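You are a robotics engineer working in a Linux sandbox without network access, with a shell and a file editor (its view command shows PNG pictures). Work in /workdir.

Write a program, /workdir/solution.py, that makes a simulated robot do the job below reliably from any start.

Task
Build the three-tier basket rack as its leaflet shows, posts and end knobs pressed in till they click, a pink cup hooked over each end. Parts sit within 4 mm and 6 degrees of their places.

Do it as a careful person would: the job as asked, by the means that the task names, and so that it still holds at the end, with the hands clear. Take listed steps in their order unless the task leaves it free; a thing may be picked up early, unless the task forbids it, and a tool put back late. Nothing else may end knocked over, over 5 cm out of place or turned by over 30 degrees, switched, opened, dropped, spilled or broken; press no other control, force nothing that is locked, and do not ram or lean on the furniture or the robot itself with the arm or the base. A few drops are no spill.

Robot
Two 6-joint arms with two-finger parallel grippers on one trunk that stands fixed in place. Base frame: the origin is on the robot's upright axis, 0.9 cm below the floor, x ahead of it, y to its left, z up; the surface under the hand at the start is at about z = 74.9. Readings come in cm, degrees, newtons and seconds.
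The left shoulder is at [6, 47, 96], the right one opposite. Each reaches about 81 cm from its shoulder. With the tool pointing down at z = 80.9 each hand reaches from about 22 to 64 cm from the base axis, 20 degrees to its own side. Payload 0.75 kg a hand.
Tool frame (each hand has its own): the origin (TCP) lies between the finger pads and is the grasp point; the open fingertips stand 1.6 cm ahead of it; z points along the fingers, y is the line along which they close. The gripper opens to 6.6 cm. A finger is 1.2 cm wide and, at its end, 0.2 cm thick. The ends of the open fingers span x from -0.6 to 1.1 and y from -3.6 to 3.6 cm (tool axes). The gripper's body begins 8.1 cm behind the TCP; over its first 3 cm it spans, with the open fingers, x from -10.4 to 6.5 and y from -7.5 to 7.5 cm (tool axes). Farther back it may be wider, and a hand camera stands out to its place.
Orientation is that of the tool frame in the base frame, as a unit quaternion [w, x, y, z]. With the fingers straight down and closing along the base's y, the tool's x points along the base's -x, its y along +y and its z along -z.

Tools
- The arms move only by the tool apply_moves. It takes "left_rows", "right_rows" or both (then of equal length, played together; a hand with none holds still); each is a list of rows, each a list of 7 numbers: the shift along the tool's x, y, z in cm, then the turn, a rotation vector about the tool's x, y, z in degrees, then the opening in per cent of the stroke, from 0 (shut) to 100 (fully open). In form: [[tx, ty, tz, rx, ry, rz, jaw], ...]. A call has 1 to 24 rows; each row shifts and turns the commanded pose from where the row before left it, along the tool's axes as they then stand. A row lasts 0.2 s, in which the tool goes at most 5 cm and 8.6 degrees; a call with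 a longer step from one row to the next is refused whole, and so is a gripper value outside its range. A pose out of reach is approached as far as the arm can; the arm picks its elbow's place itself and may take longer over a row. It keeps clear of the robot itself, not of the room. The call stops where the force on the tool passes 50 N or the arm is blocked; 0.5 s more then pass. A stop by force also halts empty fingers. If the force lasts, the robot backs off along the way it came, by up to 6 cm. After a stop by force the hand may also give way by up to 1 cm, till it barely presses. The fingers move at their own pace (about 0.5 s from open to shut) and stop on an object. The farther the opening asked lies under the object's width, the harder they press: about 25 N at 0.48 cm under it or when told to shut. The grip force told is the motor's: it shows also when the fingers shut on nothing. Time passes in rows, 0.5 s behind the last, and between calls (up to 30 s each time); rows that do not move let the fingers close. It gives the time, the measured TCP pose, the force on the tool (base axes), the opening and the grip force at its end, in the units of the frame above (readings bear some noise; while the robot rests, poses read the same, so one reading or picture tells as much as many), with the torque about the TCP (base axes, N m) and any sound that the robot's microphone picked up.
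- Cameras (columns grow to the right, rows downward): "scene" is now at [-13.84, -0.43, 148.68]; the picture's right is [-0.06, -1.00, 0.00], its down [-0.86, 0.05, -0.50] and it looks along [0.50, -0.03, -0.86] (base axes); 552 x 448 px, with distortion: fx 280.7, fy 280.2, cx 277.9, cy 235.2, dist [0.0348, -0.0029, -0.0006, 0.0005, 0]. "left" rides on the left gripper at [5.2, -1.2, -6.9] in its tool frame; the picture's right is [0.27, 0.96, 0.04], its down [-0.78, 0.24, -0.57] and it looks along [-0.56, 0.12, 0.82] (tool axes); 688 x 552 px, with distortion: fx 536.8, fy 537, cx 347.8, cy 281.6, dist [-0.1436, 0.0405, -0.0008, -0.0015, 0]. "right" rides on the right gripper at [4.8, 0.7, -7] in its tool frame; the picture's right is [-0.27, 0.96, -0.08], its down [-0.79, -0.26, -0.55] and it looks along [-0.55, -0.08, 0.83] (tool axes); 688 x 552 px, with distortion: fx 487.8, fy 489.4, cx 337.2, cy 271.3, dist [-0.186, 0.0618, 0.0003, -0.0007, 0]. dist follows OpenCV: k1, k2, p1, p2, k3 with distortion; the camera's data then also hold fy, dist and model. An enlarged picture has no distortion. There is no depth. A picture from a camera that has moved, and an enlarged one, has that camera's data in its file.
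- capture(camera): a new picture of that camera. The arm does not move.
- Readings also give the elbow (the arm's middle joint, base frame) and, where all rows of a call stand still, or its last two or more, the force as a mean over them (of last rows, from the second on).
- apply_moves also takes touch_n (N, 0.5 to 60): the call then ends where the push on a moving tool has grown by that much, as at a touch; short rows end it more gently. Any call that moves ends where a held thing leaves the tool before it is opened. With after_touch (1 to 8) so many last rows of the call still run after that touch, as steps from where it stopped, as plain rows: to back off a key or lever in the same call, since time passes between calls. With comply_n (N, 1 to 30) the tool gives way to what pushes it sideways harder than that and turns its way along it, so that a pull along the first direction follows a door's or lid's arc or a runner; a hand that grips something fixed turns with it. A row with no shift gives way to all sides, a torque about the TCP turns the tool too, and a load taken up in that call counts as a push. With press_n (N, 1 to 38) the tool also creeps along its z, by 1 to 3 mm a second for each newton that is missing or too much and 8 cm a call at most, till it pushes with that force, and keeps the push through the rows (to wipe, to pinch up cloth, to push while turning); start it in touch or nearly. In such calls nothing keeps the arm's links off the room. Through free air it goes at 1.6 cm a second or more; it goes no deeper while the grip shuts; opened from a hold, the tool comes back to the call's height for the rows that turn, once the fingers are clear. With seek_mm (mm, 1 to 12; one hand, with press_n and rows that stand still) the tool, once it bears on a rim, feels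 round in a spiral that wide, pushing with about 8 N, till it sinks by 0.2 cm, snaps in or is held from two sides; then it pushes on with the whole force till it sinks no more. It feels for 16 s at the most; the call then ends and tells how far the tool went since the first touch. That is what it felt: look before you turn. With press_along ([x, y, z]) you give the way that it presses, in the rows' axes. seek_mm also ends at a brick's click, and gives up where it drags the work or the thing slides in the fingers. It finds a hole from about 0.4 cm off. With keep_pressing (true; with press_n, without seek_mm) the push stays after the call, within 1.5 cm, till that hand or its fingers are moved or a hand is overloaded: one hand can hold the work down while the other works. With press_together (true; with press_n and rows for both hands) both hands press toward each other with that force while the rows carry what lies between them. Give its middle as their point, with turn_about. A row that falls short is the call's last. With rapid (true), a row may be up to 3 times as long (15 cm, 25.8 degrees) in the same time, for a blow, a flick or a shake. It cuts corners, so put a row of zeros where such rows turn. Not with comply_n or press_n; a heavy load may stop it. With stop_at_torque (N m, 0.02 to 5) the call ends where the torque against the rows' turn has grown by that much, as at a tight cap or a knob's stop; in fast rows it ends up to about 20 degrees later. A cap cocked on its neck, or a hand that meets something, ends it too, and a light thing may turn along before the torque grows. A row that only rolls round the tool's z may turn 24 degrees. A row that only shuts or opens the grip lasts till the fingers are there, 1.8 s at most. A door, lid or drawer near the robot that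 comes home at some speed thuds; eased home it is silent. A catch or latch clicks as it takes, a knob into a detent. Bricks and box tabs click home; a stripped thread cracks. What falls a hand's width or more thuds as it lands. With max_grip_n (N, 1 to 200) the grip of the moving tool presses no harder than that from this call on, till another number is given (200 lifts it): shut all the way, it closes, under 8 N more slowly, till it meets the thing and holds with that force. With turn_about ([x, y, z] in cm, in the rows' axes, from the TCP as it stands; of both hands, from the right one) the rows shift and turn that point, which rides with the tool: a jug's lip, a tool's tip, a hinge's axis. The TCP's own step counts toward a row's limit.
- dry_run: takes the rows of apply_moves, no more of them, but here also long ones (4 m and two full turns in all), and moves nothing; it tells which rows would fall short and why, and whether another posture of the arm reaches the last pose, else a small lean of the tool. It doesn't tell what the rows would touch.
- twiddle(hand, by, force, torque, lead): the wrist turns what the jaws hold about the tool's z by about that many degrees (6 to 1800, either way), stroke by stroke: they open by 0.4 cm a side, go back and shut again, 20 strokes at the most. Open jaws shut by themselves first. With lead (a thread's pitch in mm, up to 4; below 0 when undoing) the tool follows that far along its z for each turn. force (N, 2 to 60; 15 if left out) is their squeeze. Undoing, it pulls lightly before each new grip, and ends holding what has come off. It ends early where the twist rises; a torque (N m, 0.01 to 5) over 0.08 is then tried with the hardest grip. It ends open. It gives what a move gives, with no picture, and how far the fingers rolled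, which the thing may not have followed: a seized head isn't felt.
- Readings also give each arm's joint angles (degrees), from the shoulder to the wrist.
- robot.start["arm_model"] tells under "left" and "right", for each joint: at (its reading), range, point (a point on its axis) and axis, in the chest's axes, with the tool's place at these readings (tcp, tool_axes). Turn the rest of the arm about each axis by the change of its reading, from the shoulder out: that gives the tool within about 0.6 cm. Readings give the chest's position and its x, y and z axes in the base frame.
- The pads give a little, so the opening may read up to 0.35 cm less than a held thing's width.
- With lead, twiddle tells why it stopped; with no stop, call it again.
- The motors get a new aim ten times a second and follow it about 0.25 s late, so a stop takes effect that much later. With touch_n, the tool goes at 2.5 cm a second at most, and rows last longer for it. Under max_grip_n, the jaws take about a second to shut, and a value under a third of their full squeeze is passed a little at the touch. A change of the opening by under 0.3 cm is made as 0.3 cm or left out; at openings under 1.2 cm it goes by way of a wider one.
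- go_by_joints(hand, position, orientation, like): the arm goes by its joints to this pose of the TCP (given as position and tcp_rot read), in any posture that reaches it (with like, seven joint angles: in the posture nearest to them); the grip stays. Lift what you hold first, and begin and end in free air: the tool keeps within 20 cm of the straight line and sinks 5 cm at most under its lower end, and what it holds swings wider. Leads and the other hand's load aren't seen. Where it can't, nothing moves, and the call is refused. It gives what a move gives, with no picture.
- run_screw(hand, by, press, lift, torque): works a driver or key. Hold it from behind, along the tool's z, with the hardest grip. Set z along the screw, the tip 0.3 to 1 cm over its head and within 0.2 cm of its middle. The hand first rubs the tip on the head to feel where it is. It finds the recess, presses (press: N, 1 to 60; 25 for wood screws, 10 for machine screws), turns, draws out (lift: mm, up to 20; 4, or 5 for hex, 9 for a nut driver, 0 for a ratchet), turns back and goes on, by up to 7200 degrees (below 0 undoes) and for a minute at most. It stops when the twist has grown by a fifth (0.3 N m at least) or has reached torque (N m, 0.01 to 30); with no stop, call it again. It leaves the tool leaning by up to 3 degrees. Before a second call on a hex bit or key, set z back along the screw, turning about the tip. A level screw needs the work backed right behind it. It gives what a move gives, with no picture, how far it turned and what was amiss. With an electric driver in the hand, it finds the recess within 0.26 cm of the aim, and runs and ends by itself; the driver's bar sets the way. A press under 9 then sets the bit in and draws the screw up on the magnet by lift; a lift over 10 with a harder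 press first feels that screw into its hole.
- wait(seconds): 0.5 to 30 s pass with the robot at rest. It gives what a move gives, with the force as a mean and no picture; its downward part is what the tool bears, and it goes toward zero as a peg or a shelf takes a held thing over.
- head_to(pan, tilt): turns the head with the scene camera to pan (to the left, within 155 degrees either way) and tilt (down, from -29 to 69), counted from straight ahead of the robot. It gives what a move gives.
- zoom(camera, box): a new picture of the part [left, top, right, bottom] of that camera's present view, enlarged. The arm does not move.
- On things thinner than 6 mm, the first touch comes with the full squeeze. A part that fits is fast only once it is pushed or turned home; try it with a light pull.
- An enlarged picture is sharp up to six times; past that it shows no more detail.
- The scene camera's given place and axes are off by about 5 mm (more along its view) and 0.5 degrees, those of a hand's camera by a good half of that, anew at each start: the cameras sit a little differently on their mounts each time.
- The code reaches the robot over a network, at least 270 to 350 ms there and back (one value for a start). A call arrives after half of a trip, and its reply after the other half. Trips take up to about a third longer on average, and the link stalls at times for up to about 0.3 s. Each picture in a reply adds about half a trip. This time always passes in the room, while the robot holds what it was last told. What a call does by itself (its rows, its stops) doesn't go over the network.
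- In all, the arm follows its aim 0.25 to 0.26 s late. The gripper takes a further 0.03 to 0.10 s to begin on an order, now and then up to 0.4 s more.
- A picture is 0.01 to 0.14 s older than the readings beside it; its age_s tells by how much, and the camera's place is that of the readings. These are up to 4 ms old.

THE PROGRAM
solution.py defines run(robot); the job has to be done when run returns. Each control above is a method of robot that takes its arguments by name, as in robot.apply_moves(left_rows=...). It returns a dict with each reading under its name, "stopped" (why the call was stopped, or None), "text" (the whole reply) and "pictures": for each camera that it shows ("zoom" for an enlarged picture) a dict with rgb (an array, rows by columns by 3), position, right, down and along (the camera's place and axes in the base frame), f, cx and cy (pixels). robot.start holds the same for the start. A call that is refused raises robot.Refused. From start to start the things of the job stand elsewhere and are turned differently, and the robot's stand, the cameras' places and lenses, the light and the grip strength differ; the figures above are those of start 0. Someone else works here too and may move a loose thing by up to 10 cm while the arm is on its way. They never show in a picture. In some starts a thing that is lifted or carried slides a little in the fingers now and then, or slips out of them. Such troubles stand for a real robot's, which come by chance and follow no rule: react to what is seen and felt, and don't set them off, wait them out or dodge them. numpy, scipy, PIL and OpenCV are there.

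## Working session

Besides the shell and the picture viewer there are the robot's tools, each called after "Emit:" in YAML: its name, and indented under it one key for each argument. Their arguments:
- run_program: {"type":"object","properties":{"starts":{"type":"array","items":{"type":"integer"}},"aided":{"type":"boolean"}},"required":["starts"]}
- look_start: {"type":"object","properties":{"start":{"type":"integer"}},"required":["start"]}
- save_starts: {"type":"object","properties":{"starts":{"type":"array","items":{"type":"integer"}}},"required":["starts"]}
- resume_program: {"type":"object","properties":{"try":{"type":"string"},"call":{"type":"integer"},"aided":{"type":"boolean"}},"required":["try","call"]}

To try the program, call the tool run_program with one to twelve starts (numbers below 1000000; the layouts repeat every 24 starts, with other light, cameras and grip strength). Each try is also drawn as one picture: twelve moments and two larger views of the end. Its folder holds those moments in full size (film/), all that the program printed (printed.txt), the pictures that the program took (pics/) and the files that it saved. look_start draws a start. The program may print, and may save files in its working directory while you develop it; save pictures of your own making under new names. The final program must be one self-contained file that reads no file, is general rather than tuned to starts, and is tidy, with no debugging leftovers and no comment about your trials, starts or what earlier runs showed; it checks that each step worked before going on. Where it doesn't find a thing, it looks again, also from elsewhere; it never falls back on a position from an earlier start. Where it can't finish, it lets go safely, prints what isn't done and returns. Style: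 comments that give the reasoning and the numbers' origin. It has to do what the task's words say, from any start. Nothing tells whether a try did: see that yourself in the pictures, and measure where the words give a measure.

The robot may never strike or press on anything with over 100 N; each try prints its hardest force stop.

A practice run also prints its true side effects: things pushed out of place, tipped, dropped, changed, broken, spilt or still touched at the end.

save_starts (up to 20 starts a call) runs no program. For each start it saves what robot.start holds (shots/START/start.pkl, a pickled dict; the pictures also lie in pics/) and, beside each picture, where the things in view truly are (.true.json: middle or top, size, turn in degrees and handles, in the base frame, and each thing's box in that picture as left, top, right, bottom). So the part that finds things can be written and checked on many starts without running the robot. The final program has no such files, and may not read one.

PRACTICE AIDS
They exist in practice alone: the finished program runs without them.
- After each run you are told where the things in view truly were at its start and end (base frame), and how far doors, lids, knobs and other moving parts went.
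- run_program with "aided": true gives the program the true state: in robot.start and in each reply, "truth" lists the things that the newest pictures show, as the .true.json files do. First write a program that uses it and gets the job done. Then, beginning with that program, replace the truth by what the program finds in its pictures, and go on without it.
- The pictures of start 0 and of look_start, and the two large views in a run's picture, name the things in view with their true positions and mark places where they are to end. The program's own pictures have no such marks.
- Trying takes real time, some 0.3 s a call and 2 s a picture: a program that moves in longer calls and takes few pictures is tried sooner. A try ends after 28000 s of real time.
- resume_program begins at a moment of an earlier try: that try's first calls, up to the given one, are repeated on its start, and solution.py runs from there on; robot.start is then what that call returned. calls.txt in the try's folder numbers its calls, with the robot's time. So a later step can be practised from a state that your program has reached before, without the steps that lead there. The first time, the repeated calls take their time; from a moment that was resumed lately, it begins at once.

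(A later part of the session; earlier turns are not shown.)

Emit:
run_program:
  starts: [0]
  aided: true

```text
start 0: the program ran to its end; ended at 12 s after 15 calls; force stops 0; side effects: none; picture: runs/003_start0/film.png
truly, at the start (base frame, cm): purple rack basket middle [53.5, -0.3, 78.2], turned -76.0 degrees; green rack basket middle [59.8, 29.5, 77.8], turned -92.0 degrees; blue rack basket middle [64.6, -26.1, 77.8], turned 93.0 degrees; yellow divider middle [42.4, -21.7, 78.2], turned 95.0 degrees; yellow divider middle [44.4, -21.8, 78.2], turned 95.0 degrees; yellow divider middle [47.9, -23.7, 78.2], turned 98.0 degrees; yellow divider middle [52.6, -20.8, 78.2], turned -85.0 degrees; pink hanging cup middle [41.7, -35.7, 78.5], turned -148.0 degrees; pink hanging cup middle [51.9, -36.6, 78.5], turned -165.0 degrees; long white post middle [42.3, 18.8, 80.7], turned 73.0 degrees; short grey post middle [41.3, 28.7, 79.7], turned 44.0 degrees; white end knob middle [29.0, 14.7, 76.1], turned 153.0 degrees; long white post middle [46.2, 29.2, 80.7], turned -49.0 degrees; short grey post middle [46.7, 24.2, 79.7], turned 114.0 degrees; white end knob middle [41.5, -3.9, 77.7], turned 73.0 degrees; long white post middle [47.2, 19.3, 80.7], turned 102.0 degrees
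truly, at the end (base frame, cm): purple rack basket middle [53.5, -0.3, 78.2], turned -76.0 degrees; green rack basket middle [59.8, 29.5, 77.8], turned -92.0 degrees; blue rack basket middle [64.6, -26.1, 77.8], turned 93.0 degrees; yellow divider middle [42.4, -21.7, 78.2], turned 95.0 degrees; yellow divider middle [44.4, -21.8, 78.2], turned 95.0 degrees; yellow divider middle [47.9, -23.7, 78.2], turned 98.0 degrees; yellow divider middle [52.6, -20.8, 78.2], turned -85.0 degrees; pink hanging cup middle [41.7, -35.7, 78.5], turned -148.0 degrees; pink hanging cup middle [51.9, -36.6, 78.5], turned -165.0 degrees; long white post middle [42.3, 18.8, 80.7], turned 73.0 degrees; short grey post middle [41.3, 28.7, 79.7], turned 44.0 degrees; white end knob middle [29.0, 14.7, 76.1], turned 153.0 degrees; long white post middle [46.2, 29.2, 80.7], turned -49.0 degrees; short grey post middle [46.7, 24.2, 79.7], turned 114.0 degrees; white end knob middle [41.5, -3.9, 77.7], turned 73.0 degrees; long white post middle [47.2, 19.3, 80.7], turned 102.0 degrees
y([-12.33,   0.  , 150.63]), 'right': array([ 6.e-04, -1.e+00,  0.e+00]), 'down': array([-7.085e-01, -4.000e-04, -7.057e-01]), 'along': array([ 7.057e-01,  4.000e-04, -7.085e-01]), 'f': 1802.8, 'cx': 614.9, 'cy': 431.2, 'age_s': 0.024, 'rgb': (449, 552, 3)}
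4.99 times; it has an f, cx and cy of its own {'position': array([-12.33,   0.  , 150.63]), 'right': array([ 6.e-04, -1.e+00,  0.e+00]), 'down': array([-7.085e-01, -4.000e-04, -7.057e-01]), 'along': array([ 7.057e-01,  4.000e-04, -7.085e-01]), 'f': 1400.1, 'cx': 275.5, 'cy': 155.6, 'age_s': 0.034, 'rgb': (449, 552, 3)}
4.99 times; it has an f, cx and cy of its own {'position': array([-12.33,   0.  , 150.63]), 'right': array([ 6.e-04, -1.e+00,  0.e+00]), 'down': array([-7.085e-01, -4.000e-04, -7.057e-01]), 'along': array([ 7.057e-01,  4.000e-04, -7.085e-01]), 'f': 1401.4, 'cx': 652.8, 'cy': 71.0, 'age_s': 0.044, 'rgb': (449, 552, 3)}
4.99 times; it has an f, cx and cy of its own {'position': array([-12.33,   0.  , 150.63]), 'right': array([ 6.e-04, -1.e+00,  0.e+00]), 'down': array([-7.085e-01, -4.000e-04, -7.057e-01]), 'along': array([ 7.057e-01,  4.000e-04, -7.085e-01]), 'f': 1401.4, 'cx': -52.3, 'cy': 90.8, 'age_s': 0.024, 'rgb': (449, 552, 3)}
5.63 times; it has an f, cx and cy of its own {'position': array([-12.33,   0.  , 150.63]), 'right': array([ 6.e-04, -1.e+00,  0.e+00]), 'down': array([-7.085e-01, -4.000e-04, -7.057e-01]), 'along': array([ 7.057e-01,  4.000e-04, -7.085e-01]), 'f': 1580.3, 'cx': -327.7, 'cy': 74.0, 'age_s': 0.034, 'rgb': (449, 552, 3)}
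4.99 times; it has an f, cx and cy of its own {'position': array([-12.33,   0.  , 150.63]), 'right': array([ 6.e-04, -1.e+00,  0.e+00]), 'down': array([-7.085e-01, -4.000e-04, -7.057e-01]), 'along': array([ 7.057e-01,  4.000e-04, -7.085e-01]), 'f': 1401.4, 'cx': -82.0, 'cy': 245.4, 'age_s': 0.033, 'rgb': (449, 552, 3)}
5.00 times; it has an f, cx and cy of its own {'position': array([-12.33,   0.  , 150.63]), 'right': array([ 6.e-04, -1.e+00,  0.e+00]), 'down': array([-7.085e-01, -4.000e-04, -7.057e-01]), 'along': array([ 7.057e-01,  4.000e-04, -7.085e-01]), 'f': 1404.0, 'cx': 280.5, 'cy': 0.7, 'age_s': 0.027, 'rgb': (449, 552, 3)}
1.51 times; it has an f, cx and cy of its own {'position': array([-12.33,   0.  , 150.63]), 'right': array([ 6.e-04, -1.e+00,  0.e+00]), 'down': array([-7.085e-01, -4.000e-04, -7.057e-01]), 'along': array([ 7.057e-01,  4.000e-04, -7.085e-01]), 'f': 423.7, 'cx': 276.0, 'cy': 193.7, 'age_s': 0.013, 'rgb': (449, 552, 3)}
```

```bash
cd /workdir; ls runs/003_start0 runs/003_start0/*/; head -c 6000 runs/003_start0/printed.txt; cat runs/003_start0/calls.txt | cut -c1-200
cat > mont.py <<'EOF'
import sys
from PIL import Image
def mont(files,out,cols=3,scale=1.0):
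    ims=[Image.open(f).convert('RGB') if isinstance(f,str) else Image.fromarray(f) for f in files]
    if scale!=1: ims=[i.resize((int(i.width*scale),int(i.height*scale)),Image.LANCZOS) for i in ims]
    w=max(i.width for i in ims);h=max(i.height for i in ims)
    rows=(len(ims)+cols-1)//cols
    W=Image.new('RGB',(w*cols,h*rows))
    for k,i in enumerate(ims): W.paste(i,((k%cols)*w,(k//cols)*h))
    W.save(out)
if __name__=='__main__':
    mont(sys.argv[4:],sys.argv[1],int(sys.argv[2]),float(sys.argv[3]))
EOF
F=$(ls runs/003_start0/pics/*zoom*.png); python3 mont.py pics/a.png 3 1 $(echo $F | cut -d' ' -f1-6);  python3 mont.py pics/b.png 3 1 $(echo $F | cut -d' ' -f7-12)
```

```text
runs/003_start0:
calls.txt
film
film.png
pics
printed.txt
solution.py

runs/003_start0/film/:
00_0s.png
01_0s.png
02_5s.png
03_5s.png
04_5s.png
05_5s.png
06_10s.png
07_10s.png
08_10s.png
09_10s.png
10_12s.png
11_12s.png

runs/003_start0/pics/:
000_left.json
000_left.png
000_right.json
000_right.png
000_scene.json
000_scene.png
003_scene.json
003_scene.png
004_zoom.json
004_zoom.png
005_zoom.json
005_zoom.png
006_zoom.json
006_zoom.png
007_zoom.json
007_zoom.png
008_zoom.json
008_zoom.png
009_zoom.json
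009_zoom.png
010_zoom.json
010_zoom.png
011_zoom.json
011_zoom.png
012_zoom.json
012_zoom.png
013_zoom.json
013_zoom.png
015_zoom.json
015_zoom.png
016_zoom.json
016_zoom.png
time: 3.1
left_position: [28.2, 44.93, 111.64]
left_tcp_rot: [-0.01, 0.001, 1.0, -0.001]
left_wrist_force: [6.5, -2.2, 0.1]
left_torque: [0.03, -0.36, 0.04]
left_width: 6.59
left_grip_force: 0.1
left_joint angles: [5.2, -24.0, 0.0, 102.9, 0.2, 102.3, 5.0]
left_elbow: [-0.7, 47.59, 125.79]
right_position: [28.24, -44.88, 111.93]
right_tcp_rot: [-0.004, 0.0, 1.0, -0.003]
right_wrist_force: [10.1, 1.0, 4.7]
right_torque: [-0.05, -0.39, -0.07]
right_width: 6.59
right_grip_force: 0.2
right_joint angles: [5.7, -24.2, 0.0, 102.5, -0.3, 102.3, 5.6]
right_elbow: [-0.8, -47.71, 125.81]
left joints allow a turn about the tool's z of: [180.0, -170.0]
right joints allow a turn about the tool's z of: [170.0, -180.0]
chest position: [-0.0, 0.0, 96.01]
chest axes: [[1.0, 0.0, 0.0], [0.0, 1.0, 0.0], [0.0, 0.0, 1.0]]
head pan, tilt: [-3.6, 59.8]
dict_keys(['stopped', 'text', 'time', 'left_position', 'left_tcp_rot', 'left_wrist_force', 'left_torque', 'left_width', 'left_grip_force', 'left_joint angles', 'left_elbow', 'right_position', 'right_tcp_rot', 'right_wrist_force', 'right_torque', 'right_width', 'right_grip_force', 'right_joint angles', 'right_elbow', "left joints allow a turn about the tool's z of", "right joints allow a turn about the tool's z of", 'chest position', 'chest axes', 'head pan, tilt', 'truth', 'pictures']) dict_keys([])
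time: 4.6
left_position: [28.14, 45.04, 111.7]
left_tcp_rot: [-0.01, 0.0, 1.0, -0.001]
left_wrist_force: [6.3, -1.6, -0.3]
left_torque: [0.05, -0.38, 0.06]
left_width: 6.59
left_grip_force: 0.1
left_joint angles: [4.8, -24.1, 0.0, 102.9, 0.2, 102.4, 4.8]
left_elbow: [-0.81, 47.59, 125.81]
right_position: [28.15, -44.99, 111.96]
right_tcp_rot: [-0.004, 0.001, 1.0, -0.003]
right_wrist_force: [10.1, 1.6, 4.1]
right_torque: [0.0, -0.38, -0.04]
right_width: 6.59
right_grip_force: 0.1
right_joint angles: [5.4, -24.3, 0.0, 102.5, -0.3, 102.4, 5.4]
right_elbow: [-0.9, -47.7, 125.8]
chest position: [-0.0, 0.0, 96.01]
chest axes: [[1.0, 0.0, 0.0], [0.0, 1.0, 0.0], [0.0, 0.0, 1.0]]
head pan, tilt: [0.0, 45.1]
dict_keys([])
taken
[{'name': 'purple rack basket', 'centre': [53.5, -0.3, 78.2], 'size': [21.4, 15.7, 4.6], 'yaw': -76.0, 'tilt': 0, 'foot_top_z': [75.9, 80.4]}, {'name': 'green rack basket', 'centre': [59.8, 29.5, 77.8], 'size': [21.4, 15.7, 3.8], 'yaw': -92.0, 'tilt': 0, 'foot_top_z': [75.9, 79.7]}, {'name': 'blue rack basket', 'centre': [64.6, -26.1, 77.8], 'size': [21.4, 15.7, 3.8], 'yaw': 93.0, 'tilt': 0, 'foot_top_z': [75.9, 79.7]}, {'name': 'yellow divider', 'centre': [42.4, -21.7, 78.2], 'size': [12.9, 0.3, 3.6], 'yaw': 95.0, 'tilt': 0, 'foot_top_z': [76.4, 80.1]}, {'name': 'yellow divider', 'centre': [44.4, -21.8, 78.2], 'size': [12.9, 0.3, 3.6], 'yaw': 95.0, 'tilt': 0, 'foot_top_z': [76.4, 80.1]}, {'name': 'yellow divider', 'centre': [47.9, -23.7, 78.2], 'size': [12.9, 0.3, 3.6], 'yaw': 98.0, 'tilt': 0, 'foot_top_z': [76.4, 80.1]}, {'name': 'yellow divider', 'centre': [52.6, -20.8, 78.2], 'size': [12.9, 0.3, 3.6], 'yaw': -85.0, 'tilt': 0, 'foot_top_z': [76.4, 80.1]}, {'name': 'pink hanging cup', 'centre': [41.7, -35.7, 78.5], 'size': [5.3, 8.0, 5.2], 'yaw': -148.0,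 'tilt': 0, 'foot_top_z': [75.9, 81.1]}, {'name': 'pink hanging cup', 'centre': [51.9, -36.6, 78.5], 'size': [5.3, 8.0, 5.2], 'yaw': -165.0, 'tilt': 0, 'foot_top_z': [75.9, 81.1]}, {'name': 'long white post', 'centre': [42.3, 18.8, 80.7], 'size': [2.3, 2.3, 9.3], 'yaw': 73.0, 'tilt': 0, 'foot_top_z': [76.1, 85.4]}, {'name': 'short grey post', 'centre': [41.3, 28.7, 79.7], 'size': [2.3, 2.3, 7.2], 'yaw': 44.0, 'tilt': 0, 'foot_top_z': [76.1, 83.3]}, {'name': 'white end knob', 'centre': [29.0, 14.7, 76.1], 'size': [2.4, 2.4, 3.2], 'yaw': 153.0, 'tilt': 96, 'foot_top_z': [74.6, 77.5]}, {'name': 'long white post', 'centre': [46.2, 29.2, 80.7], 'size': [2.3, 2.3, 9.3], 'yaw': -49.0, 'tilt': 0, 'foot_top_z': [76.1, 85.4]}, {'name': 'short grey post', 'centre': [46.7, 24.2, 79.7], 'size': [2.3, 2.3, 7.2], 'yaw': 114.0, 'tilt': 0, 'foot_top_z': [76.1, 83.3]}, {'name': 'white end knob', 'centre': [41.5, -3.9, 77.7], 'size': [2.4, 2.4, 3.2], 'yaw': 73.0, 'tilt': 0, 'foot_top_z': [76.1, 79.3]}, {'name': 'long white post', 'centre': [47.2, 19.3, 80.7], 'size': [2.3, 2.3, 9.3], 'yaw': 102.0, 'tilt': 0, 'foot_top_z': [76.1, 85.4]}]
3.22 times; it has an f, cx and cy of its own {'position': array([-12.33,   0.  , 150.63]), 'right': array([ 6.e-04, -1.e+00,  0.e+00]), 'down': array([-7.085e-01, -4.000e-04, -7.057e-01]), 'along': array([ 7.057e-01,  4.000e-04, -7.085e-01]), 'f': 904.1, 'cx': 515.2, 'cy': 375.6, 'age_s': 0.015, 'rgb': (449, 552, 3)}
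6.45 times; it has an f, cx and cy of its own {'position': array([-12.33,   0.  , 150.63]), 'right': array([ 6.e-04, -1.e+00,  0.e+00]), 'down': array([-7.085e-01, -4.000e-04, -7.057e-01]), 'along': array([ 7.057e-01,  4.000e-04, -7.085e-01]), 'f': 1809.2, 'cx': 915.2, 'cy': 642.4, 'age_s': 0.025, 'rgb': (449, 552, 3)}
6.45 times; it has an f, cx and cy of its own {'position': array([-12.33,   0.  , 150.63]), 'right': array([ 6.e-04, -1.e+00,  0.e+00]), 'down': array([-7.085e-01, -4.000e-04, -7.057e-01]), 'along': array([ 7.057e-01,  4.000e-04, -7.085e-01]), 'f': 1809.2, 'cx': 634.8, 'cy': 643.4, 'age_s': 0.025, 'rgb': (449, 552, 3)}
6.43 times; it has an f, cx and cy of its own {'position': array([-12.33,   0.  , 150.63]), 'right': array([ 6.e-04, -1.e+00,  0.e+00]), 'down': array([-7.085e-01, -4.000e-04, -7.057e-01]), 'along': array([ 7.057e-01,  4.000e-04, -7.085e-01]), 'f': 1804.9, 'cx': 882.8, 'cy': 431.1, 'age_s': 0.034, 'rgb': (449, 552, 3)}
6.42 times; it has an f, cx and cy of its own {'position': array([-12.33,   0.  , 150.63]), 'right': array([ 6.e-04, -1.e+00,  0.e+00]), 'down': array([-7.085e-01, -4.000e-04, -7.057e-01]), 'along': array([ 7.057e-01,  4.000e-04, -7.085e-01]), 'f': 1802.8, 'cx': 614.9, 'cy': 431.2, 'age_s': 0.024, 'rgb': (449, 552, 3)}
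4.99 times; it has an f, cx and cy of its own {'position': array([-12.33,   0.  , 150.63]), 'right': array([ 6.e-041 3.1 s apply_moves
2 4.6 s head_to
3 5.0 s capture
4 5.6 s zoom
5 6.1 s zoom
6 6.6 s zoom
7 7.1 s zoom
8 7.7 s zoom
9 8.2 s zoom
10 8.7 s zoom
11 9.3 s zoom
12 9.8 s zoom
13 10.3 s zoom
14 10.9 s zoom
15 11.4 s zoom
```

View /workdir/runs/003_start0/film.png

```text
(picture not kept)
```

View /workdir/pics/a.png

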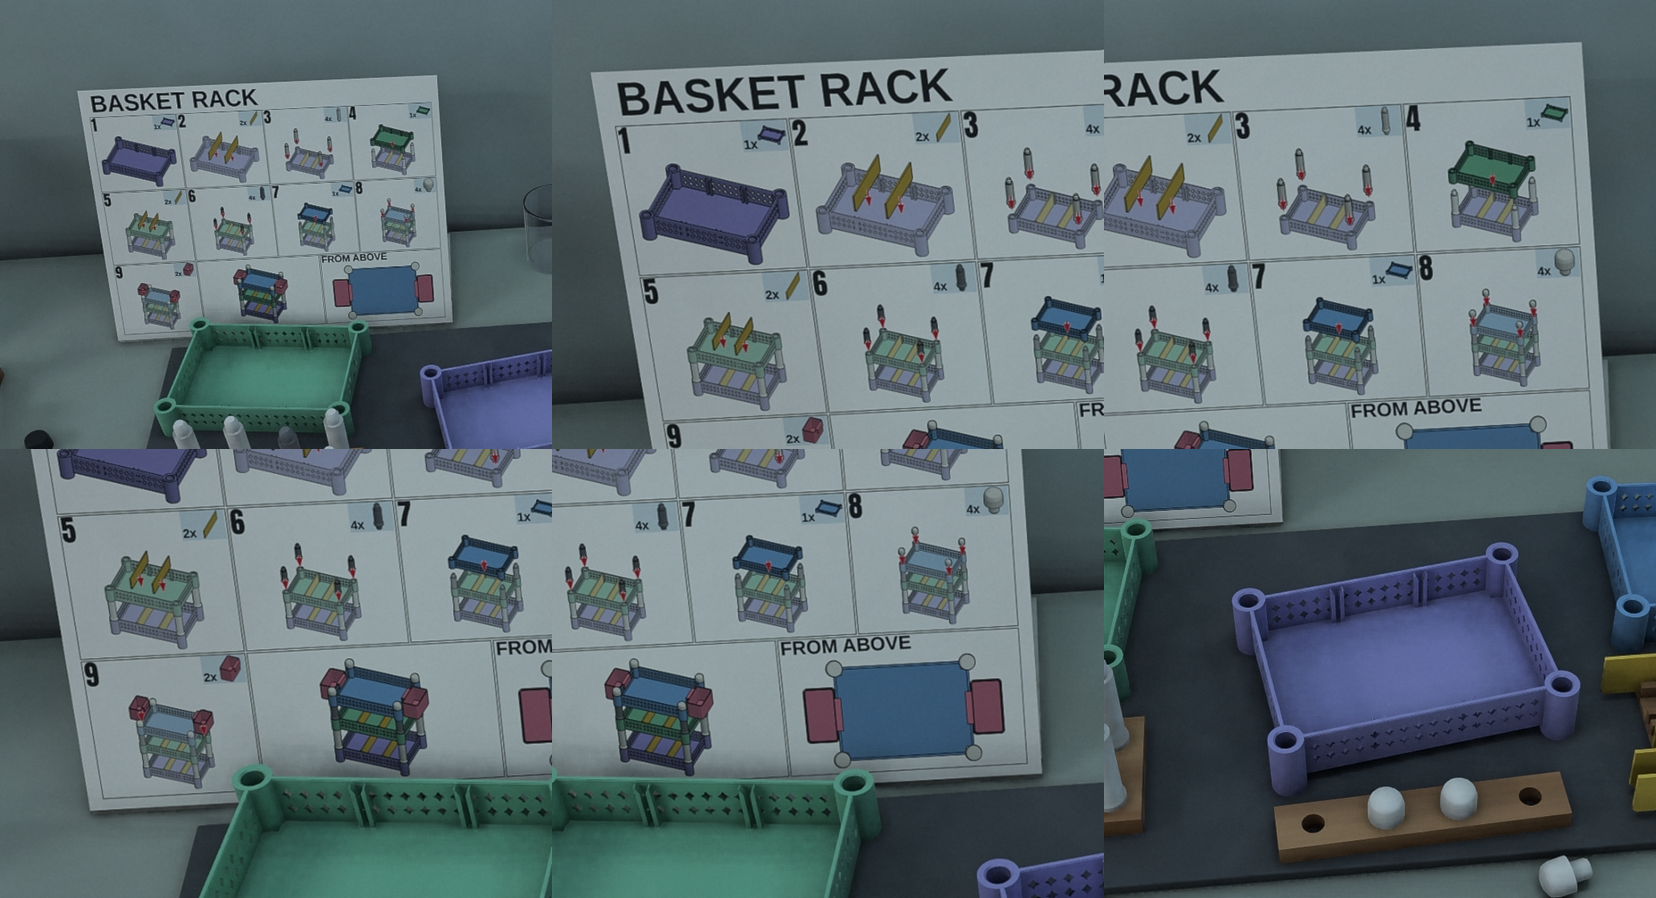

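View /workdir/pics/b.png

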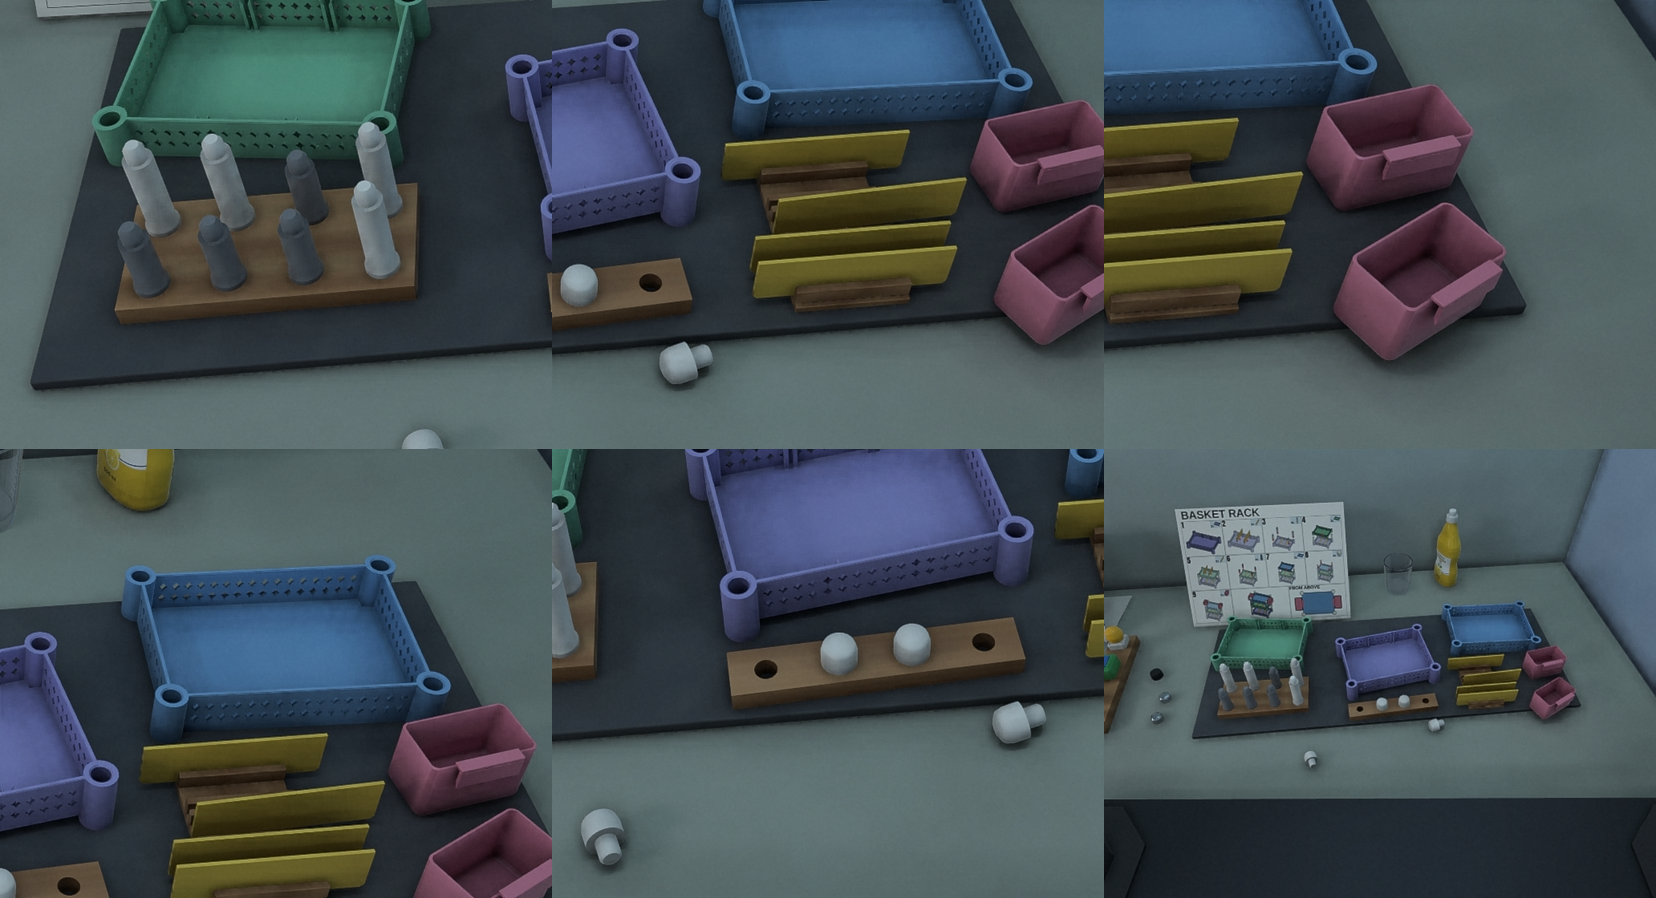

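```bash
cd /workdir; cat > solution.py <<'EOF'
import numpy as np, pickle
from scipy.spatial.transform import Rotation as Rot
def R_of(q): return Rot.from_quat([q[1],q[2],q[3],q[0]]).as_matrix()
def run(robot):
    s=robot.start
    rows={}
    for h,t in (('left',[28,47,114]),('right',[28,-47,114])):
        p=np.array(s[h+'_position']); R=R_of(s[h+'_tcp_rot'])
        d=R.T@(np.array(t)-p)/12
        rows[h+'_rows']=[[*d,0,0,0,100]]*12
    r=robot.apply_moves(**rows)
    r=robot.head_to(pan=0,tilt=48)
    r=robot.capture(camera='scene')
    out=[r]
    c=r['pictures']['scene']
    def px(P):
        d=np.array(P)-c['position']
        return c['cx']+c['f']*(d@c['right'])/(d@c['along']), c['cy']+c['f']*(d@c['down'])/(d@c['along'])
    for P,w in (([80,22,88],55),([52,-4,76],150),([50,20,78],85),([50,-28,78],85)):
        u,v=px(P)
        r=robot.zoom(camera='scene',box=[int(u-w),int(v-w*.81),int(u+w),int(v+w*.81)])
        out.append(r)
    pickle.dump(out,open('survey.pkl','wb'))
EOF
```

```text
(no output)
```

Emit:
save_starts:
  starts: [24,48,29]

```text
shots/24: start.pkl, pics/000_scene.true.json, pics/000_right.true.json, pics/000_left.true.json
shots/48: start.pkl, pics/000_scene.true.json, pics/000_right.true.json, pics/000_left.true.json
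shots/29: start.pkl, pics/000_scene.true.json, pics/000_right.true.json, pics/000_left.true.json
```

```bash
cd /workdir; python3 -c "
import json,pickle
for s in list(range(24))+[24,48,29]:
    seen={}
    for c in ['scene','left','right']:
        d=json.load(open(f'shots/{s}/pics/000_{c}.true.json'))
        for t in d['things']:
            seen[(t['name'],tuple(t['centre']))]=t
    o=f'{s}:'
    for k in sorted(seen):
        t=seen[k]
        if 'purple' in k[0]: o+=f' s={t[\"size\"][0]/22.5:.3f} z={t[\"foot_top_z\"][0]}'
        if 'basket' in k[0] or t['tilt']: o+=f' {k[0][:3]}{k[0].split()[-1][:3]}({t[\"centre\"][0]:.0f},{t[\"centre\"][1]:.0f},y{t[\"yaw\"]:.0f}'+(f',t{t[\"tilt\"]}' if t['tilt'] else '')+')'
    print(o)
import numpy as np
from scipy.spatial.transform import Rotation as Rot
for s in list(range(10))+[24,48]:
    st=pickle.load(open(f'shots/{s}/start.pkl','rb'))
    o=str(s)+' scene f %.0f'%st['pictures']['scene']['f']
    for h in ['left','right']:
        q=st[h+'_tcp_rot'];R=Rot.from_quat([*q[1:],q[0]]).as_matrix();c=st['pictures'][h]
        o+=f\" {h} {np.round(R.T@(c['position']-st[h+'_position']),1)} {np.round(R.T@c['along'],2)} f{c['f']:.0f} {c['rgb'].shape[:2]}\"
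    print(o)
"
```

```text
0: blubas(65,-26,y93) grebas(60,30,y-92) s=0.951 z=75.9 purbas(54,-0,y-76) whikno(29,15,y153,t96)
1: blubas(75,-28,y-58) grebas(60,26,y89) s=0.982 z=75.5 purbas(57,1,y-83) whikno(42,12,y16,t96)
2: blubas(68,-31,y85) grebas(70,20,y88) pincup(42,-38,y-75,t10) s=1.058 z=74.3 purbas(61,-4,y-93)
3: blubas(73,-38,y43,t4) grebas(64,18,y79) s=0.951 z=74.2 purbas(56,-7,y-98) whikno(30,10,y162,t96)
4: blubas(68,19,y-89) grebas(68,-43,y96) s=1.044 z=74.8 purbas(60,-7,y-91) whikno(47,6,y87,t95)
5: blubas(74,-35,y178) grebas(65,21,y-88) s=0.991 z=75.5 purbas(58,-3,y-95) shopos(47,35,y116,t70) whikno(38,13,y133,t95)
6: blubas(58,31,y-82) grebas(70,-21,y-115) s=0.969 z=75.0 purbas(54,4,y-87) whikno(32,20,y63,t96)
7: blubas(60,23,y-89) grebas(68,-33,y109) s=0.942 z=75.2 purbas(52,-3,y-81) whikno(33,10,y136,t96)
8: blubas(75,-23,y-156,t4) grebas(60,31,y98) s=0.969 z=74.2 purbas(54,5,y-85) whikno(37,12,y124,t96)
9: blubas(63,22,y86) grebas(65,-40,y-85) s=1.058 z=74.4 purbas(54,-3,y-91)
10: blubas(60,26,y97) grebas(70,-26,y7) s=1.027 z=75.1 purbas(54,-0,y-86) shopos(41,37,y-146,t90) whikno(35,8,y-178,t180)
11: blubas(67,-34,y170) grebas(59,18,y82) s=0.951 z=75.6 purbas(52,-6,y-91) whikno(32,-1,y-56,t96)
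12: blubas(72,-32,y70) grebas(60,28,y100) s=1.040 z=75.1 purbas(56,-1,y-85) whikno(33,13,y-37,t96)
13: blubas(65,-43,y-92) grebas(61,15,y91) s=0.924 z=75.8 purbas(53,-12,y-76) whikno(32,2,y-95,t96)
14: blubas(65,-25,y95) grebas(59,29,y95) s=1.027 z=75.1 purbas(55,2,y-83) whikno(36,10,y101,t96)
15: blubas(73,-38,y176,t5) grebas(63,20,y99) s=0.929 z=75.9 purbas(56,-7,y-106) whikno(38,11,y-164,t105)
16: blubas(63,29,y-83) grebas(74,-29,y-122) s=1.000 z=74.0 purbas(55,1,y-84) shopos(44,38,y83,t92) whikno(37,15,y-141,t96)
17: blubas(60,24,y90) grebas(69,-40,y-150) s=0.947 z=74.6 purbas(52,-3,y-90) whikno(33,5,y157,t65)
18: blubas(66,-26,y92) grebas(61,29,y96) s=1.009 z=74.9 purbas(54,2,y-74) whikno(29,9,y-126,t96)
19: blubas(64,17,y82) grebas(66,-39,y4) pincup(34,-41,y71,t8) s=1.036 z=74.8 purbas(55,-9,y-96) whikno(24,9,y-2,t96)
20: blubas(61,21,y-96) grebas(65,-36,y114) s=0.956 z=75.4 purbas(53,-4,y-92) whikno(30,13,y6,t96)
21: blubas(58,20,y-75) grebas(70,-38,y-61) s=0.982 z=75.0 purbas(55,-7,y-95)
22: blubas(64,23,y85) grebas(67,-35,y-87) s=1.053 z=75.0 purbas(57,-4,y-97) whikno(36,10,y-144,t95)
23: blubas(66,22,y-97) grebas(74,-35,y95) s=0.942 z=74.9 purbas(59,-5,y-79) whikno(46,8,y116,t95)
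24: blubas(65,-26,y93) grebas(60,30,y-92) s=0.951 z=75.9 purbas(54,-0,y-76) whikno(28,17,y-69,t96)
48: blubas(65,-26,y93) grebas(60,30,y-92) s=0.951 z=75.9 purbas(54,-0,y-76) whikno(36,12,y-158,t149)
29: blubas(74,-35,y178) grebas(65,21,y-88) s=0.991 z=75.5 purbas(58,-3,y-95) shopos(47,36,y121,t74) whikno(37,14,y133,t95)
0 scene f 281 left [ 5.3 -1.2 -7. ] [-0.56  0.12  0.82] f537 (552, 688) right [ 4.8  0.7 -6.9] [-0.55 -0.09  0.83] f488 (552, 688)
1 scene f 258 left [ 5.3 -2.  -7.4] [-0.58  0.17  0.8 ] f561 (552, 688) right [ 5.1  1.4 -7.3] [-0.54 -0.11  0.83] f565 (552, 688)
2 scene f 256 left [ 5.1 -0.9 -6.9] [-0.53  0.11  0.84] f543 (552, 688) right [ 5.1  0.7 -6.8] [-0.61 -0.18  0.77] f497 (552, 688)
3 scene f 301 left [ 4.7 -0.7 -6.9] [-0.54  0.14  0.83] f544 (552, 688) right [ 4.9  1.8 -7.2] [-0.53 -0.13  0.84] f565 (552, 688)
4 scene f 289 left [ 5.1 -1.3 -7.3] [-0.62  0.11  0.77] f526 (552, 688) right [ 5.2  0.8 -7.3] [-0.59 -0.17  0.79] f522 (552, 688)
5 scene f 253 left [ 5.4 -1.7 -7. ] [-0.56  0.18  0.8 ] f500 (552, 688) right [ 5.   1.6 -6.8] [-0.5  -0.18  0.85] f538 (552, 688)
6 scene f 261 left [ 4.8 -0.8 -7.1] [-0.61  0.2   0.76] f485 (552, 688) right [ 5.2  1.5 -6.8] [-0.58 -0.21  0.79] f523 (552, 688)
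7 scene f 252 left [ 4.8 -1.  -7. ] [-0.6   0.18  0.78] f541 (552, 688) right [ 5.1  1.3 -7.4] [-0.56 -0.16  0.82] f485 (552, 688)
8 scene f 252 left [ 5.5 -2.  -7.2] [-0.51  0.18  0.84] f513 (552, 688) right [ 5.4  1.6 -7.3] [-0.56 -0.21  0.8 ] f498 (552, 688)
9 scene f 282 left [ 5.5 -1.6 -7.4] [-0.61  0.21  0.77] f534 (552, 688) right [ 4.8  1.  -7. ] [-0.62 -0.2   0.76] f569 (552, 688)
24 scene f 251 left [ 5.5 -1.7 -7.2] [-0.61  0.09  0.78] f520 (552, 688) right [ 5.4  0.9 -6.8] [-0.58 -0.21  0.78] f590 (552, 688)
48 scene f 229 left [ 4.6 -1.8 -7.1] [-0.52  0.2   0.83] f493 (552, 688) right [ 4.8  0.8 -6.9] [-0.53 -0.19  0.83] f609 (552, 688)
```

Emit:
run_program:
  starts: [1,2,3,4,5,7]
  aided: true

```text
start 1: the program ran to its end; ended at 7 s after 7 calls; force stops 0; side effects: none; picture: runs/005_start1/film.png
truly, at the start (base frame, cm): purple rack basket middle [56.6, 0.9, 77.8], turned -83.0 degrees; green rack basket middle [60.5, 26.2, 77.4], turned 89.0 degrees; blue rack basket middle [74.9, -28.4, 77.4], turned -58.0 degrees; yellow divider middle [44.7, -20.1, 77.9], turned -83.0 degrees; yellow divider middle [46.9, -19.1, 77.9], turned 97.0 degrees; yellow divider middle [50.3, -19.7, 77.9], turned 103.0 degrees; yellow divider middle [55.2, -18.8, 77.9], turned 97.0 degrees; pink hanging cup middle [44.8, -35.4, 78.2], turned -13.0 degrees; pink hanging cup middle [58.2, -33.9, 78.2], turned -62.0 degrees; long white post middle [42.6, 16.1, 80.5], turned -63.0 degrees; short grey post middle [47.7, 16.3, 79.4], turned -166.0 degrees; white end knob middle [41.7, 11.6, 76.7], turned 16.0 degrees; long white post middle [46.9, 31.6, 80.5], turned -1.0 degrees; short grey post middle [47.4, 21.4, 79.4], turned -80.0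 degrees; white end knob middle [44.2, 1.4, 77.3], turned -15.0 degrees; long white post middle [42.1, 26.3, 80.5], turned 166.0 degrees
truly, at the end (base frame, cm): purple rack basket middle [56.6, 0.9, 77.8], turned -83.0 degrees; green rack basket middle [60.5, 26.2, 77.4], turned 89.0 degrees; blue rack basket middle [74.9, -28.4, 77.4], turned -58.0 degrees; yellow divider middle [44.7, -20.1, 77.9], turned -83.0 degrees; yellow divider middle [46.9, -19.1, 77.9], turned 97.0 degrees; yellow divider middle [50.3, -19.7, 77.9], turned 103.0 degrees; yellow divider middle [55.2, -18.8, 77.9], turned 97.0 degrees; pink hanging cup middle [44.8, -35.4, 78.2], turned -13.0 degrees; pink hanging cup middle [58.2, -33.9, 78.2], turned -62.0 degrees; long white post middle [42.6, 16.1, 80.5], turned -63.0 degrees; short grey post middle [47.7, 16.3, 79.4], turned -166.0 degrees; white end knob middle [41.7, 11.6, 76.7], turned 16.0 degrees; long white post middle [46.9, 31.6, 80.5], turned -1.0 degrees; short grey post middle [47.4, 21.4, 79.4], turned -80.0 degrees; white end knob middle [44.2, 1.4, 77.3], turned -15.0 degrees; long white post middle [42.1, 26.3, 80.5], turned 166.0 degrees

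start 2: the program ran to its end; ended at 7 s after 7 calls; force stops 0; side effects: none; picture: runs/005_start2/film.png
truly, at the start (base frame, cm): purple rack basket middle [60.9, -4.5, 76.8], turned -93.0 degrees; green rack basket middle [69.9, 20.3, 76.4], turned 88.0 degrees; blue rack basket middle [67.9, -30.6, 76.4], turned 85.0 degrees; yellow divider middle [56.2, -24.6, 76.9], turned -95.0 degrees; yellow divider middle [52.4, -24.2, 76.9], turned -95.0 degrees; yellow divider middle [48.6, -23.9, 76.9], turned -95.0 degrees; yellow divider middle [44.8, -23.5, 76.9], turned -95.0 degrees; pink hanging cup middle [41.9, -38.4, 77.1], turned -75.0 degrees; pink hanging cup middle [53.5, -37.8, 77.2], turned -174.0 degrees; long white post middle [49.0, 12.8, 79.7], turned 14.0 degrees; short grey post middle [49.9, 18.2, 78.5], turned 64.0 degrees; white end knob middle [47.4, -12.5, 76.3], turned -54.0 degrees; long white post middle [54.4, 12.0, 79.7], turned 48.0 degrees; short grey post middle [55.3, 17.4, 78.5], turned -6.0 degrees; white end knob middle [47.7, -7.2, 76.3], turned 24.0 degrees; long white post middle [50.7, 23.7, 79.7], turned 138.0 degrees
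truly, at the end (base frame, cm): purple rack basket middle [60.9, -4.5, 76.8], turned -93.0 degrees; green rack basket middle [69.9, 20.3, 76.4], turned 88.0 degrees; blue rack basket middle [67.9, -30.6, 76.4], turned 85.0 degrees; yellow divider middle [56.2, -24.6, 76.9], turned -95.0 degrees; yellow divider middle [52.4, -24.2, 76.9], turned -95.0 degrees; yellow divider middle [48.6, -23.9, 76.9], turned -95.0 degrees; yellow divider middle [44.8, -23.5, 76.9], turned -95.0 degrees; pink hanging cup middle [41.9, -38.4, 77.1], turned -75.0 degrees; pink hanging cup middle [53.5, -37.8, 77.2], turned -174.0 degrees; long white post middle [49.0, 12.8, 79.7], turned 14.0 degrees; short grey post middle [49.9, 18.2, 78.5], turned 64.0 degrees; white end knob middle [47.4, -12.5, 76.3], turned -54.0 degrees; long white post middle [54.4, 12.0, 79.7], turned 48.0 degrees; short grey post middle [55.3, 17.4, 78.5], turned -6.0 degrees; white end knob middle [47.7, -7.2, 76.3], turned 24.0 degrees; long white post middle [50.7, 23.7, 79.7], turned 138.0 degrees

start 3: the program ran to its end; ended at 8 s after 7 calls; force stops 0; side effects: none; picture: runs/005_start3/film.png
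truly, at the start (base frame, cm): purple rack basket middle [55.7, -7.2, 76.4], turned -98.0 degrees; green rack basket middle [64.2, 17.5, 76.1], turned 79.0 degrees; blue rack basket middle [72.7, -37.9, 76.0], turned 43.0 degrees; yellow divider middle [42.9, -25.7, 76.5], turned 87.0 degrees; yellow divider middle [44.7, -26.2, 76.5], turned 90.0 degrees; yellow divider middle [49.6, -26.5, 76.5], turned 89.0 degrees; yellow divider middle [51.5, -26.2, 76.5], turned 90.0 degrees; pink hanging cup middle [42.5, -38.6, 76.8], turned -179.0 degrees; pink hanging cup middle [51.7, -38.3, 76.8], turned 178.0 degrees; long white post middle [49.9, 27.9, 79.0], turned 91.0 degrees; short grey post middle [45.0, 22.8, 78.0], turned -33.0 degrees; white end knob middle [29.7, 9.9, 74.4], turned 162.0 degrees; long white post middle [44.9, 27.8, 79.0], turned 92.0 degrees; short grey post middle [50.1, 18.0, 78.0], turned -89.0 degrees; white end knob middle [42.0, -7.2, 76.0], turned 88.0 degrees; long white post middle [50.0, 22.9, 79.0], turned -86.0 degrees
truly, at the end (base frame, cm): purple rack basket middle [55.7, -7.2, 76.4], turned -98.0 degrees; green rack basket middle [64.2, 17.5, 76.1], turned 79.0 degrees; blue rack basket middle [72.7, -37.9, 76.0], turned 43.0 degrees; yellow divider middle [42.9, -25.7, 76.5], turned 87.0 degrees; yellow divider middle [44.7, -26.2, 76.5], turned 90.0 degrees; yellow divider middle [49.6, -26.5, 76.5], turned 89.0 degrees; yellow divider middle [51.5, -26.2, 76.5], turned 90.0 degrees; pink hanging cup middle [42.5, -38.6, 76.8], turned -179.0 degrees; pink hanging cup middle [51.7, -38.3, 76.8], turned 178.0 degrees; long white post middle [49.9, 27.9, 79.0], turned 91.0 degrees; short grey post middle [45.0, 22.8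, 78.0], turned -33.0 degrees; white end knob middle [29.7, 9.9, 74.4], turned 162.0 degrees; long white post middle [44.9, 27.8, 79.0], turned 92.0 degrees; short grey post middle [50.1, 18.0, 78.0], turned -89.0 degrees; white end knob middle [42.0, -7.2, 76.0], turned 88.0 degrees; long white post middle [50.0, 22.9, 79.0], turned -86.0 degrees

start 4: the program ran to its end; ended at 8 s after 7 calls; force stops 0; side effects: none; picture: runs/005_start4/film.png
truly, at the start (base frame, cm): purple rack basket middle [59.7, -6.9, 77.3], turned -91.0 degrees; green rack basket middle [68.1, -43.2, 76.9], turned 96.0 degrees; blue rack basket middle [68.4, 18.7, 76.9], turned -89.0 degrees; yellow divider middle [55.1, -27.1, 77.4], turned -93.0 degrees; yellow divider middle [52.9, -26.8, 77.4], turned -92.0 degrees; yellow divider middle [49.1, -26.7, 77.4], turned -92.0 degrees; yellow divider middle [46.8, -25.6, 77.4], turned -93.0 degrees; pink hanging cup middle [45.1, -39.6, 77.7], turned 178.0 degrees; pink hanging cup middle [53.1, -40.6, 77.7], turned -3.0 degrees; long white post middle [49.2, 16.5, 80.1], turned 156.0 degrees; short grey post middle [48.7, 21.9, 79.0], turned -111.0 degrees; white end knob middle [47.4, 6.0, 76.0], turned 87.0 degrees; long white post middle [55.1, 11.6, 80.1], turned -171.0 degrees; short grey post middle [53.7, 27.8, 79.0], turned -98.0 degrees; white end knob middle [46.6, -9.2, 76.8], turned 170.0 degrees; long white post middle [49.7, 11.1, 80.1], turned 162.0 degrees
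truly, at the end (base frame, cm): purple rack basket middle [59.7, -6.9, 77.3], turned -91.0 degrees; green rack basket middle [68.1, -43.2, 76.9], turned 96.0 degrees; blue rack basket middle [68.4, 18.7, 76.9], turned -89.0 degrees; yellow divider middle [55.1, -27.1, 77.4], turned -93.0 degrees; yellow divider middle [52.9, -26.8, 77.4], turned -92.0 degrees; yellow divider middle [49.1, -26.7, 77.4], turned -92.0 degrees; yellow divider middle [46.8, -25.6, 77.4], turned -93.0 degrees; pink hanging cup middle [45.1, -39.6, 77.7], turned 178.0 degrees; pink hanging cup middle [53.1, -40.6, 77.7], turned -3.0 degrees; long white post middle [49.2, 16.5, 80.1], turned 156.0 degrees; short grey post middle [48.7, 21.9, 79.0], turned -111.0 degrees; white end knob middle [47.4, 6.0, 76.0], turned 87.0 degrees; long white post middle [55.1, 11.6, 80.1], turned -171.0 degrees; short grey post middle [53.7, 27.8, 79.0], turned -98.0 degrees; white end knob middle [46.6, -9.2, 76.8], turned 170.0 degrees; long white post middle [49.7, 11.1, 80.1], turned 162.0 degrees

start 5: the program ran to its end; ended at 8 s after 7 calls; force stops 0; side effects: none; picture: runs/005_start5/film.png
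truly, at the start (base frame, cm): purple rack basket middle [57.9, -3.4, 77.9], turned -95.0 degrees; green rack basket middle [65.3, 21.0, 77.5], turned -88.0 degrees; blue rack basket middle [73.6, -34.7, 77.5], turned 178.0 degrees; yellow divider middle [43.8, -23.9, 78.0], turned -88.0 degrees; yellow divider middle [47.4, -23.8, 78.0], turned 92.0 degrees; yellow divider middle [50.9, -23.7, 78.0], turned 92.0 degrees; yellow divider middle [54.5, -23.6, 78.0], turned -88.0 degrees; pink hanging cup middle [44.8, -38.6, 78.2], turned -165.0 degrees; pink hanging cup middle [54.8, -36.2, 78.2], turned 16.0 degrees; long white post middle [52.2, 17.8, 80.6], turned -166.0 degrees; short grey post middle [47.0, 35.0, 76.4], turned 116.0 degrees; white end knob middle [37.8, 13.1, 75.7], turned 133.0 degrees; long white post middle [47.1, 17.7, 80.6], turned -80.0 degrees; short grey post middle [47.2, 12.5, 79.5], turned 59.0 degrees; white end knob middle [44.9, -5.8, 77.4], turned 48.0 degrees; long white post middle [47.0, 22.8, 80.6], turned 92.0 degrees
truly, at the end (base frame, cm): purple rack basket middle [57.9, -3.4, 77.9], turned -95.0 degrees; green rack basket middle [65.3, 21.0, 77.5], turned -88.0 degrees; blue rack basket middle [73.6, -34.7, 77.5], turned 178.0 degrees; yellow divider middle [43.8, -23.9, 78.0], turned -88.0 degrees; yellow divider middle [47.4, -23.8, 78.0], turned 92.0 degrees; yellow divider middle [50.9, -23.7, 78.0], turned 92.0 degrees; yellow divider middle [54.5, -23.6, 78.0], turned -88.0 degrees; pink hanging cup middle [44.8, -38.6, 78.2], turned -165.0 degrees; pink hanging cup middle [54.8, -36.2, 78.2], turned 16.0 degrees; long white post middle [52.2, 17.8, 80.6], turned -166.0 degrees; short grey post middle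 [47.0, 35.0, 76.4], turned 116.0 degrees; white end knob middle [37.8, 13.1, 75.7], turned 133.0 degrees; long white post middle [47.1, 17.7, 80.6], turned -80.0 degrees; short grey post middle [47.2, 12.5, 79.5], turned 59.0 degrees; white end knob middle [44.9, -5.8, 77.4], turned 48.0 degrees; long white post middle [47.0, 22.8, 80.6], turned 92.0 degrees

start 7: the program ran to its end; ended at 8 s after 7 calls; force stops 0; side effects: none; picture: runs/005_start7/film.png
truly, at the start (base frame, cm): purple rack basket middle [52.2, -2.7, 77.5], turned -81.0 degrees; green rack basket middle [67.9, -33.1, 77.1], turned 109.0 degrees; blue rack basket middle [60.4, 22.6, 77.1], turned -89.0 degrees; yellow divider middle [40.5, -25.9, 77.6], turned 94.0 degrees; yellow divider middle [43.9, -25.7, 77.6], turned 94.0 degrees; yellow divider middle [48.3, -24.0, 77.6], turned 93.0 degrees; yellow divider middle [50.7, -25.2, 77.6], turned 94.0 degrees; pink hanging cup middle [40.6, -37.9, 77.8], turned -108.0 degrees; pink hanging cup middle [50.1, -39.0, 77.8], turned 42.0 degrees; long white post middle [40.7, 24.1, 80.0], turned -100.0 degrees; short grey post middle [41.9, 14.4, 79.0], turned 93.0 degrees; white end knob middle [32.8, 9.9, 75.4], turned 136.0 degrees; long white post middle [41.3, 19.3, 80.0], turned -83.0 degrees; short grey post middle [46.2, 19.9, 79.0], turned 10.0 degrees; white end knob middle [40.5, -8.0, 77.0], turned -6.0 degrees; long white post middle [46.8, 15.0, 80.0], turned -62.0 degrees
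truly, at the end (base frame, cm): purple rack basket middle [52.2, -2.7, 77.5], turned -81.0 degrees; green rack basket middle [67.9, -33.1, 77.1], turned 109.0 degrees; blue rack basket middle [60.4, 22.6, 77.1], turned -89.0 degrees; yellow divider middle [40.5, -25.9, 77.6], turned 94.0 degrees; yellow divider middle [43.9, -25.7, 77.6], turned 94.0 degrees; yellow divider middle [48.3, -24.0, 77.6], turned 93.0 degrees; yellow divider middle [50.7, -25.2, 77.6], turned 94.0 degrees; pink hanging cup middle [40.6, -37.9, 77.8], turned -108.0 degrees; pink hanging cup middle [50.1, -39.0, 77.8], turned 42.0 degrees; long white post middle [40.7, 24.1, 80.0], turned -100.0 degrees; short grey post middle [41.9, 14.4, 79.0], turned 93.0 degrees; white end knob middle [32.8, 9.9, 75.4], turned 136.0 degrees; long white post middle [41.3, 19.3, 80.0], turned -83.0 degrees; short grey post middle [46.2, 19.9, 79.0], turned 10.0 degrees; white end knob middle [40.5, -8.0, 77.0], turned -6.0 degrees; long white post middle [46.8, 15.0, 80.0], turned -62.0 degrees
```

```bash
cd /workdir; ls runs/005_start1 runs/005_start1/pics | tr '\n' ' '; python3 mont.py pics/a.png 3 0.8 runs/005_start*/pics/004_zoom.png;  python3 mont.py pics/b.png 3 1 runs/005_start*/pics/007_zoom.png
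```

```text
runs/005_start1: calls.txt film film.png pics printed.txt solution.py survey.pkl  runs/005_start1/pics: 000_left.json 000_left.png 000_right.json 000_right.png 000_scene.json 000_scene.png 003_scene.json 003_scene.png 004_zoom.json 004_zoom.png 005_zoom.json 005_zoom.png 006_zoom.json 006_zoom.png 007_zoom.json 007_zoom.png 
```

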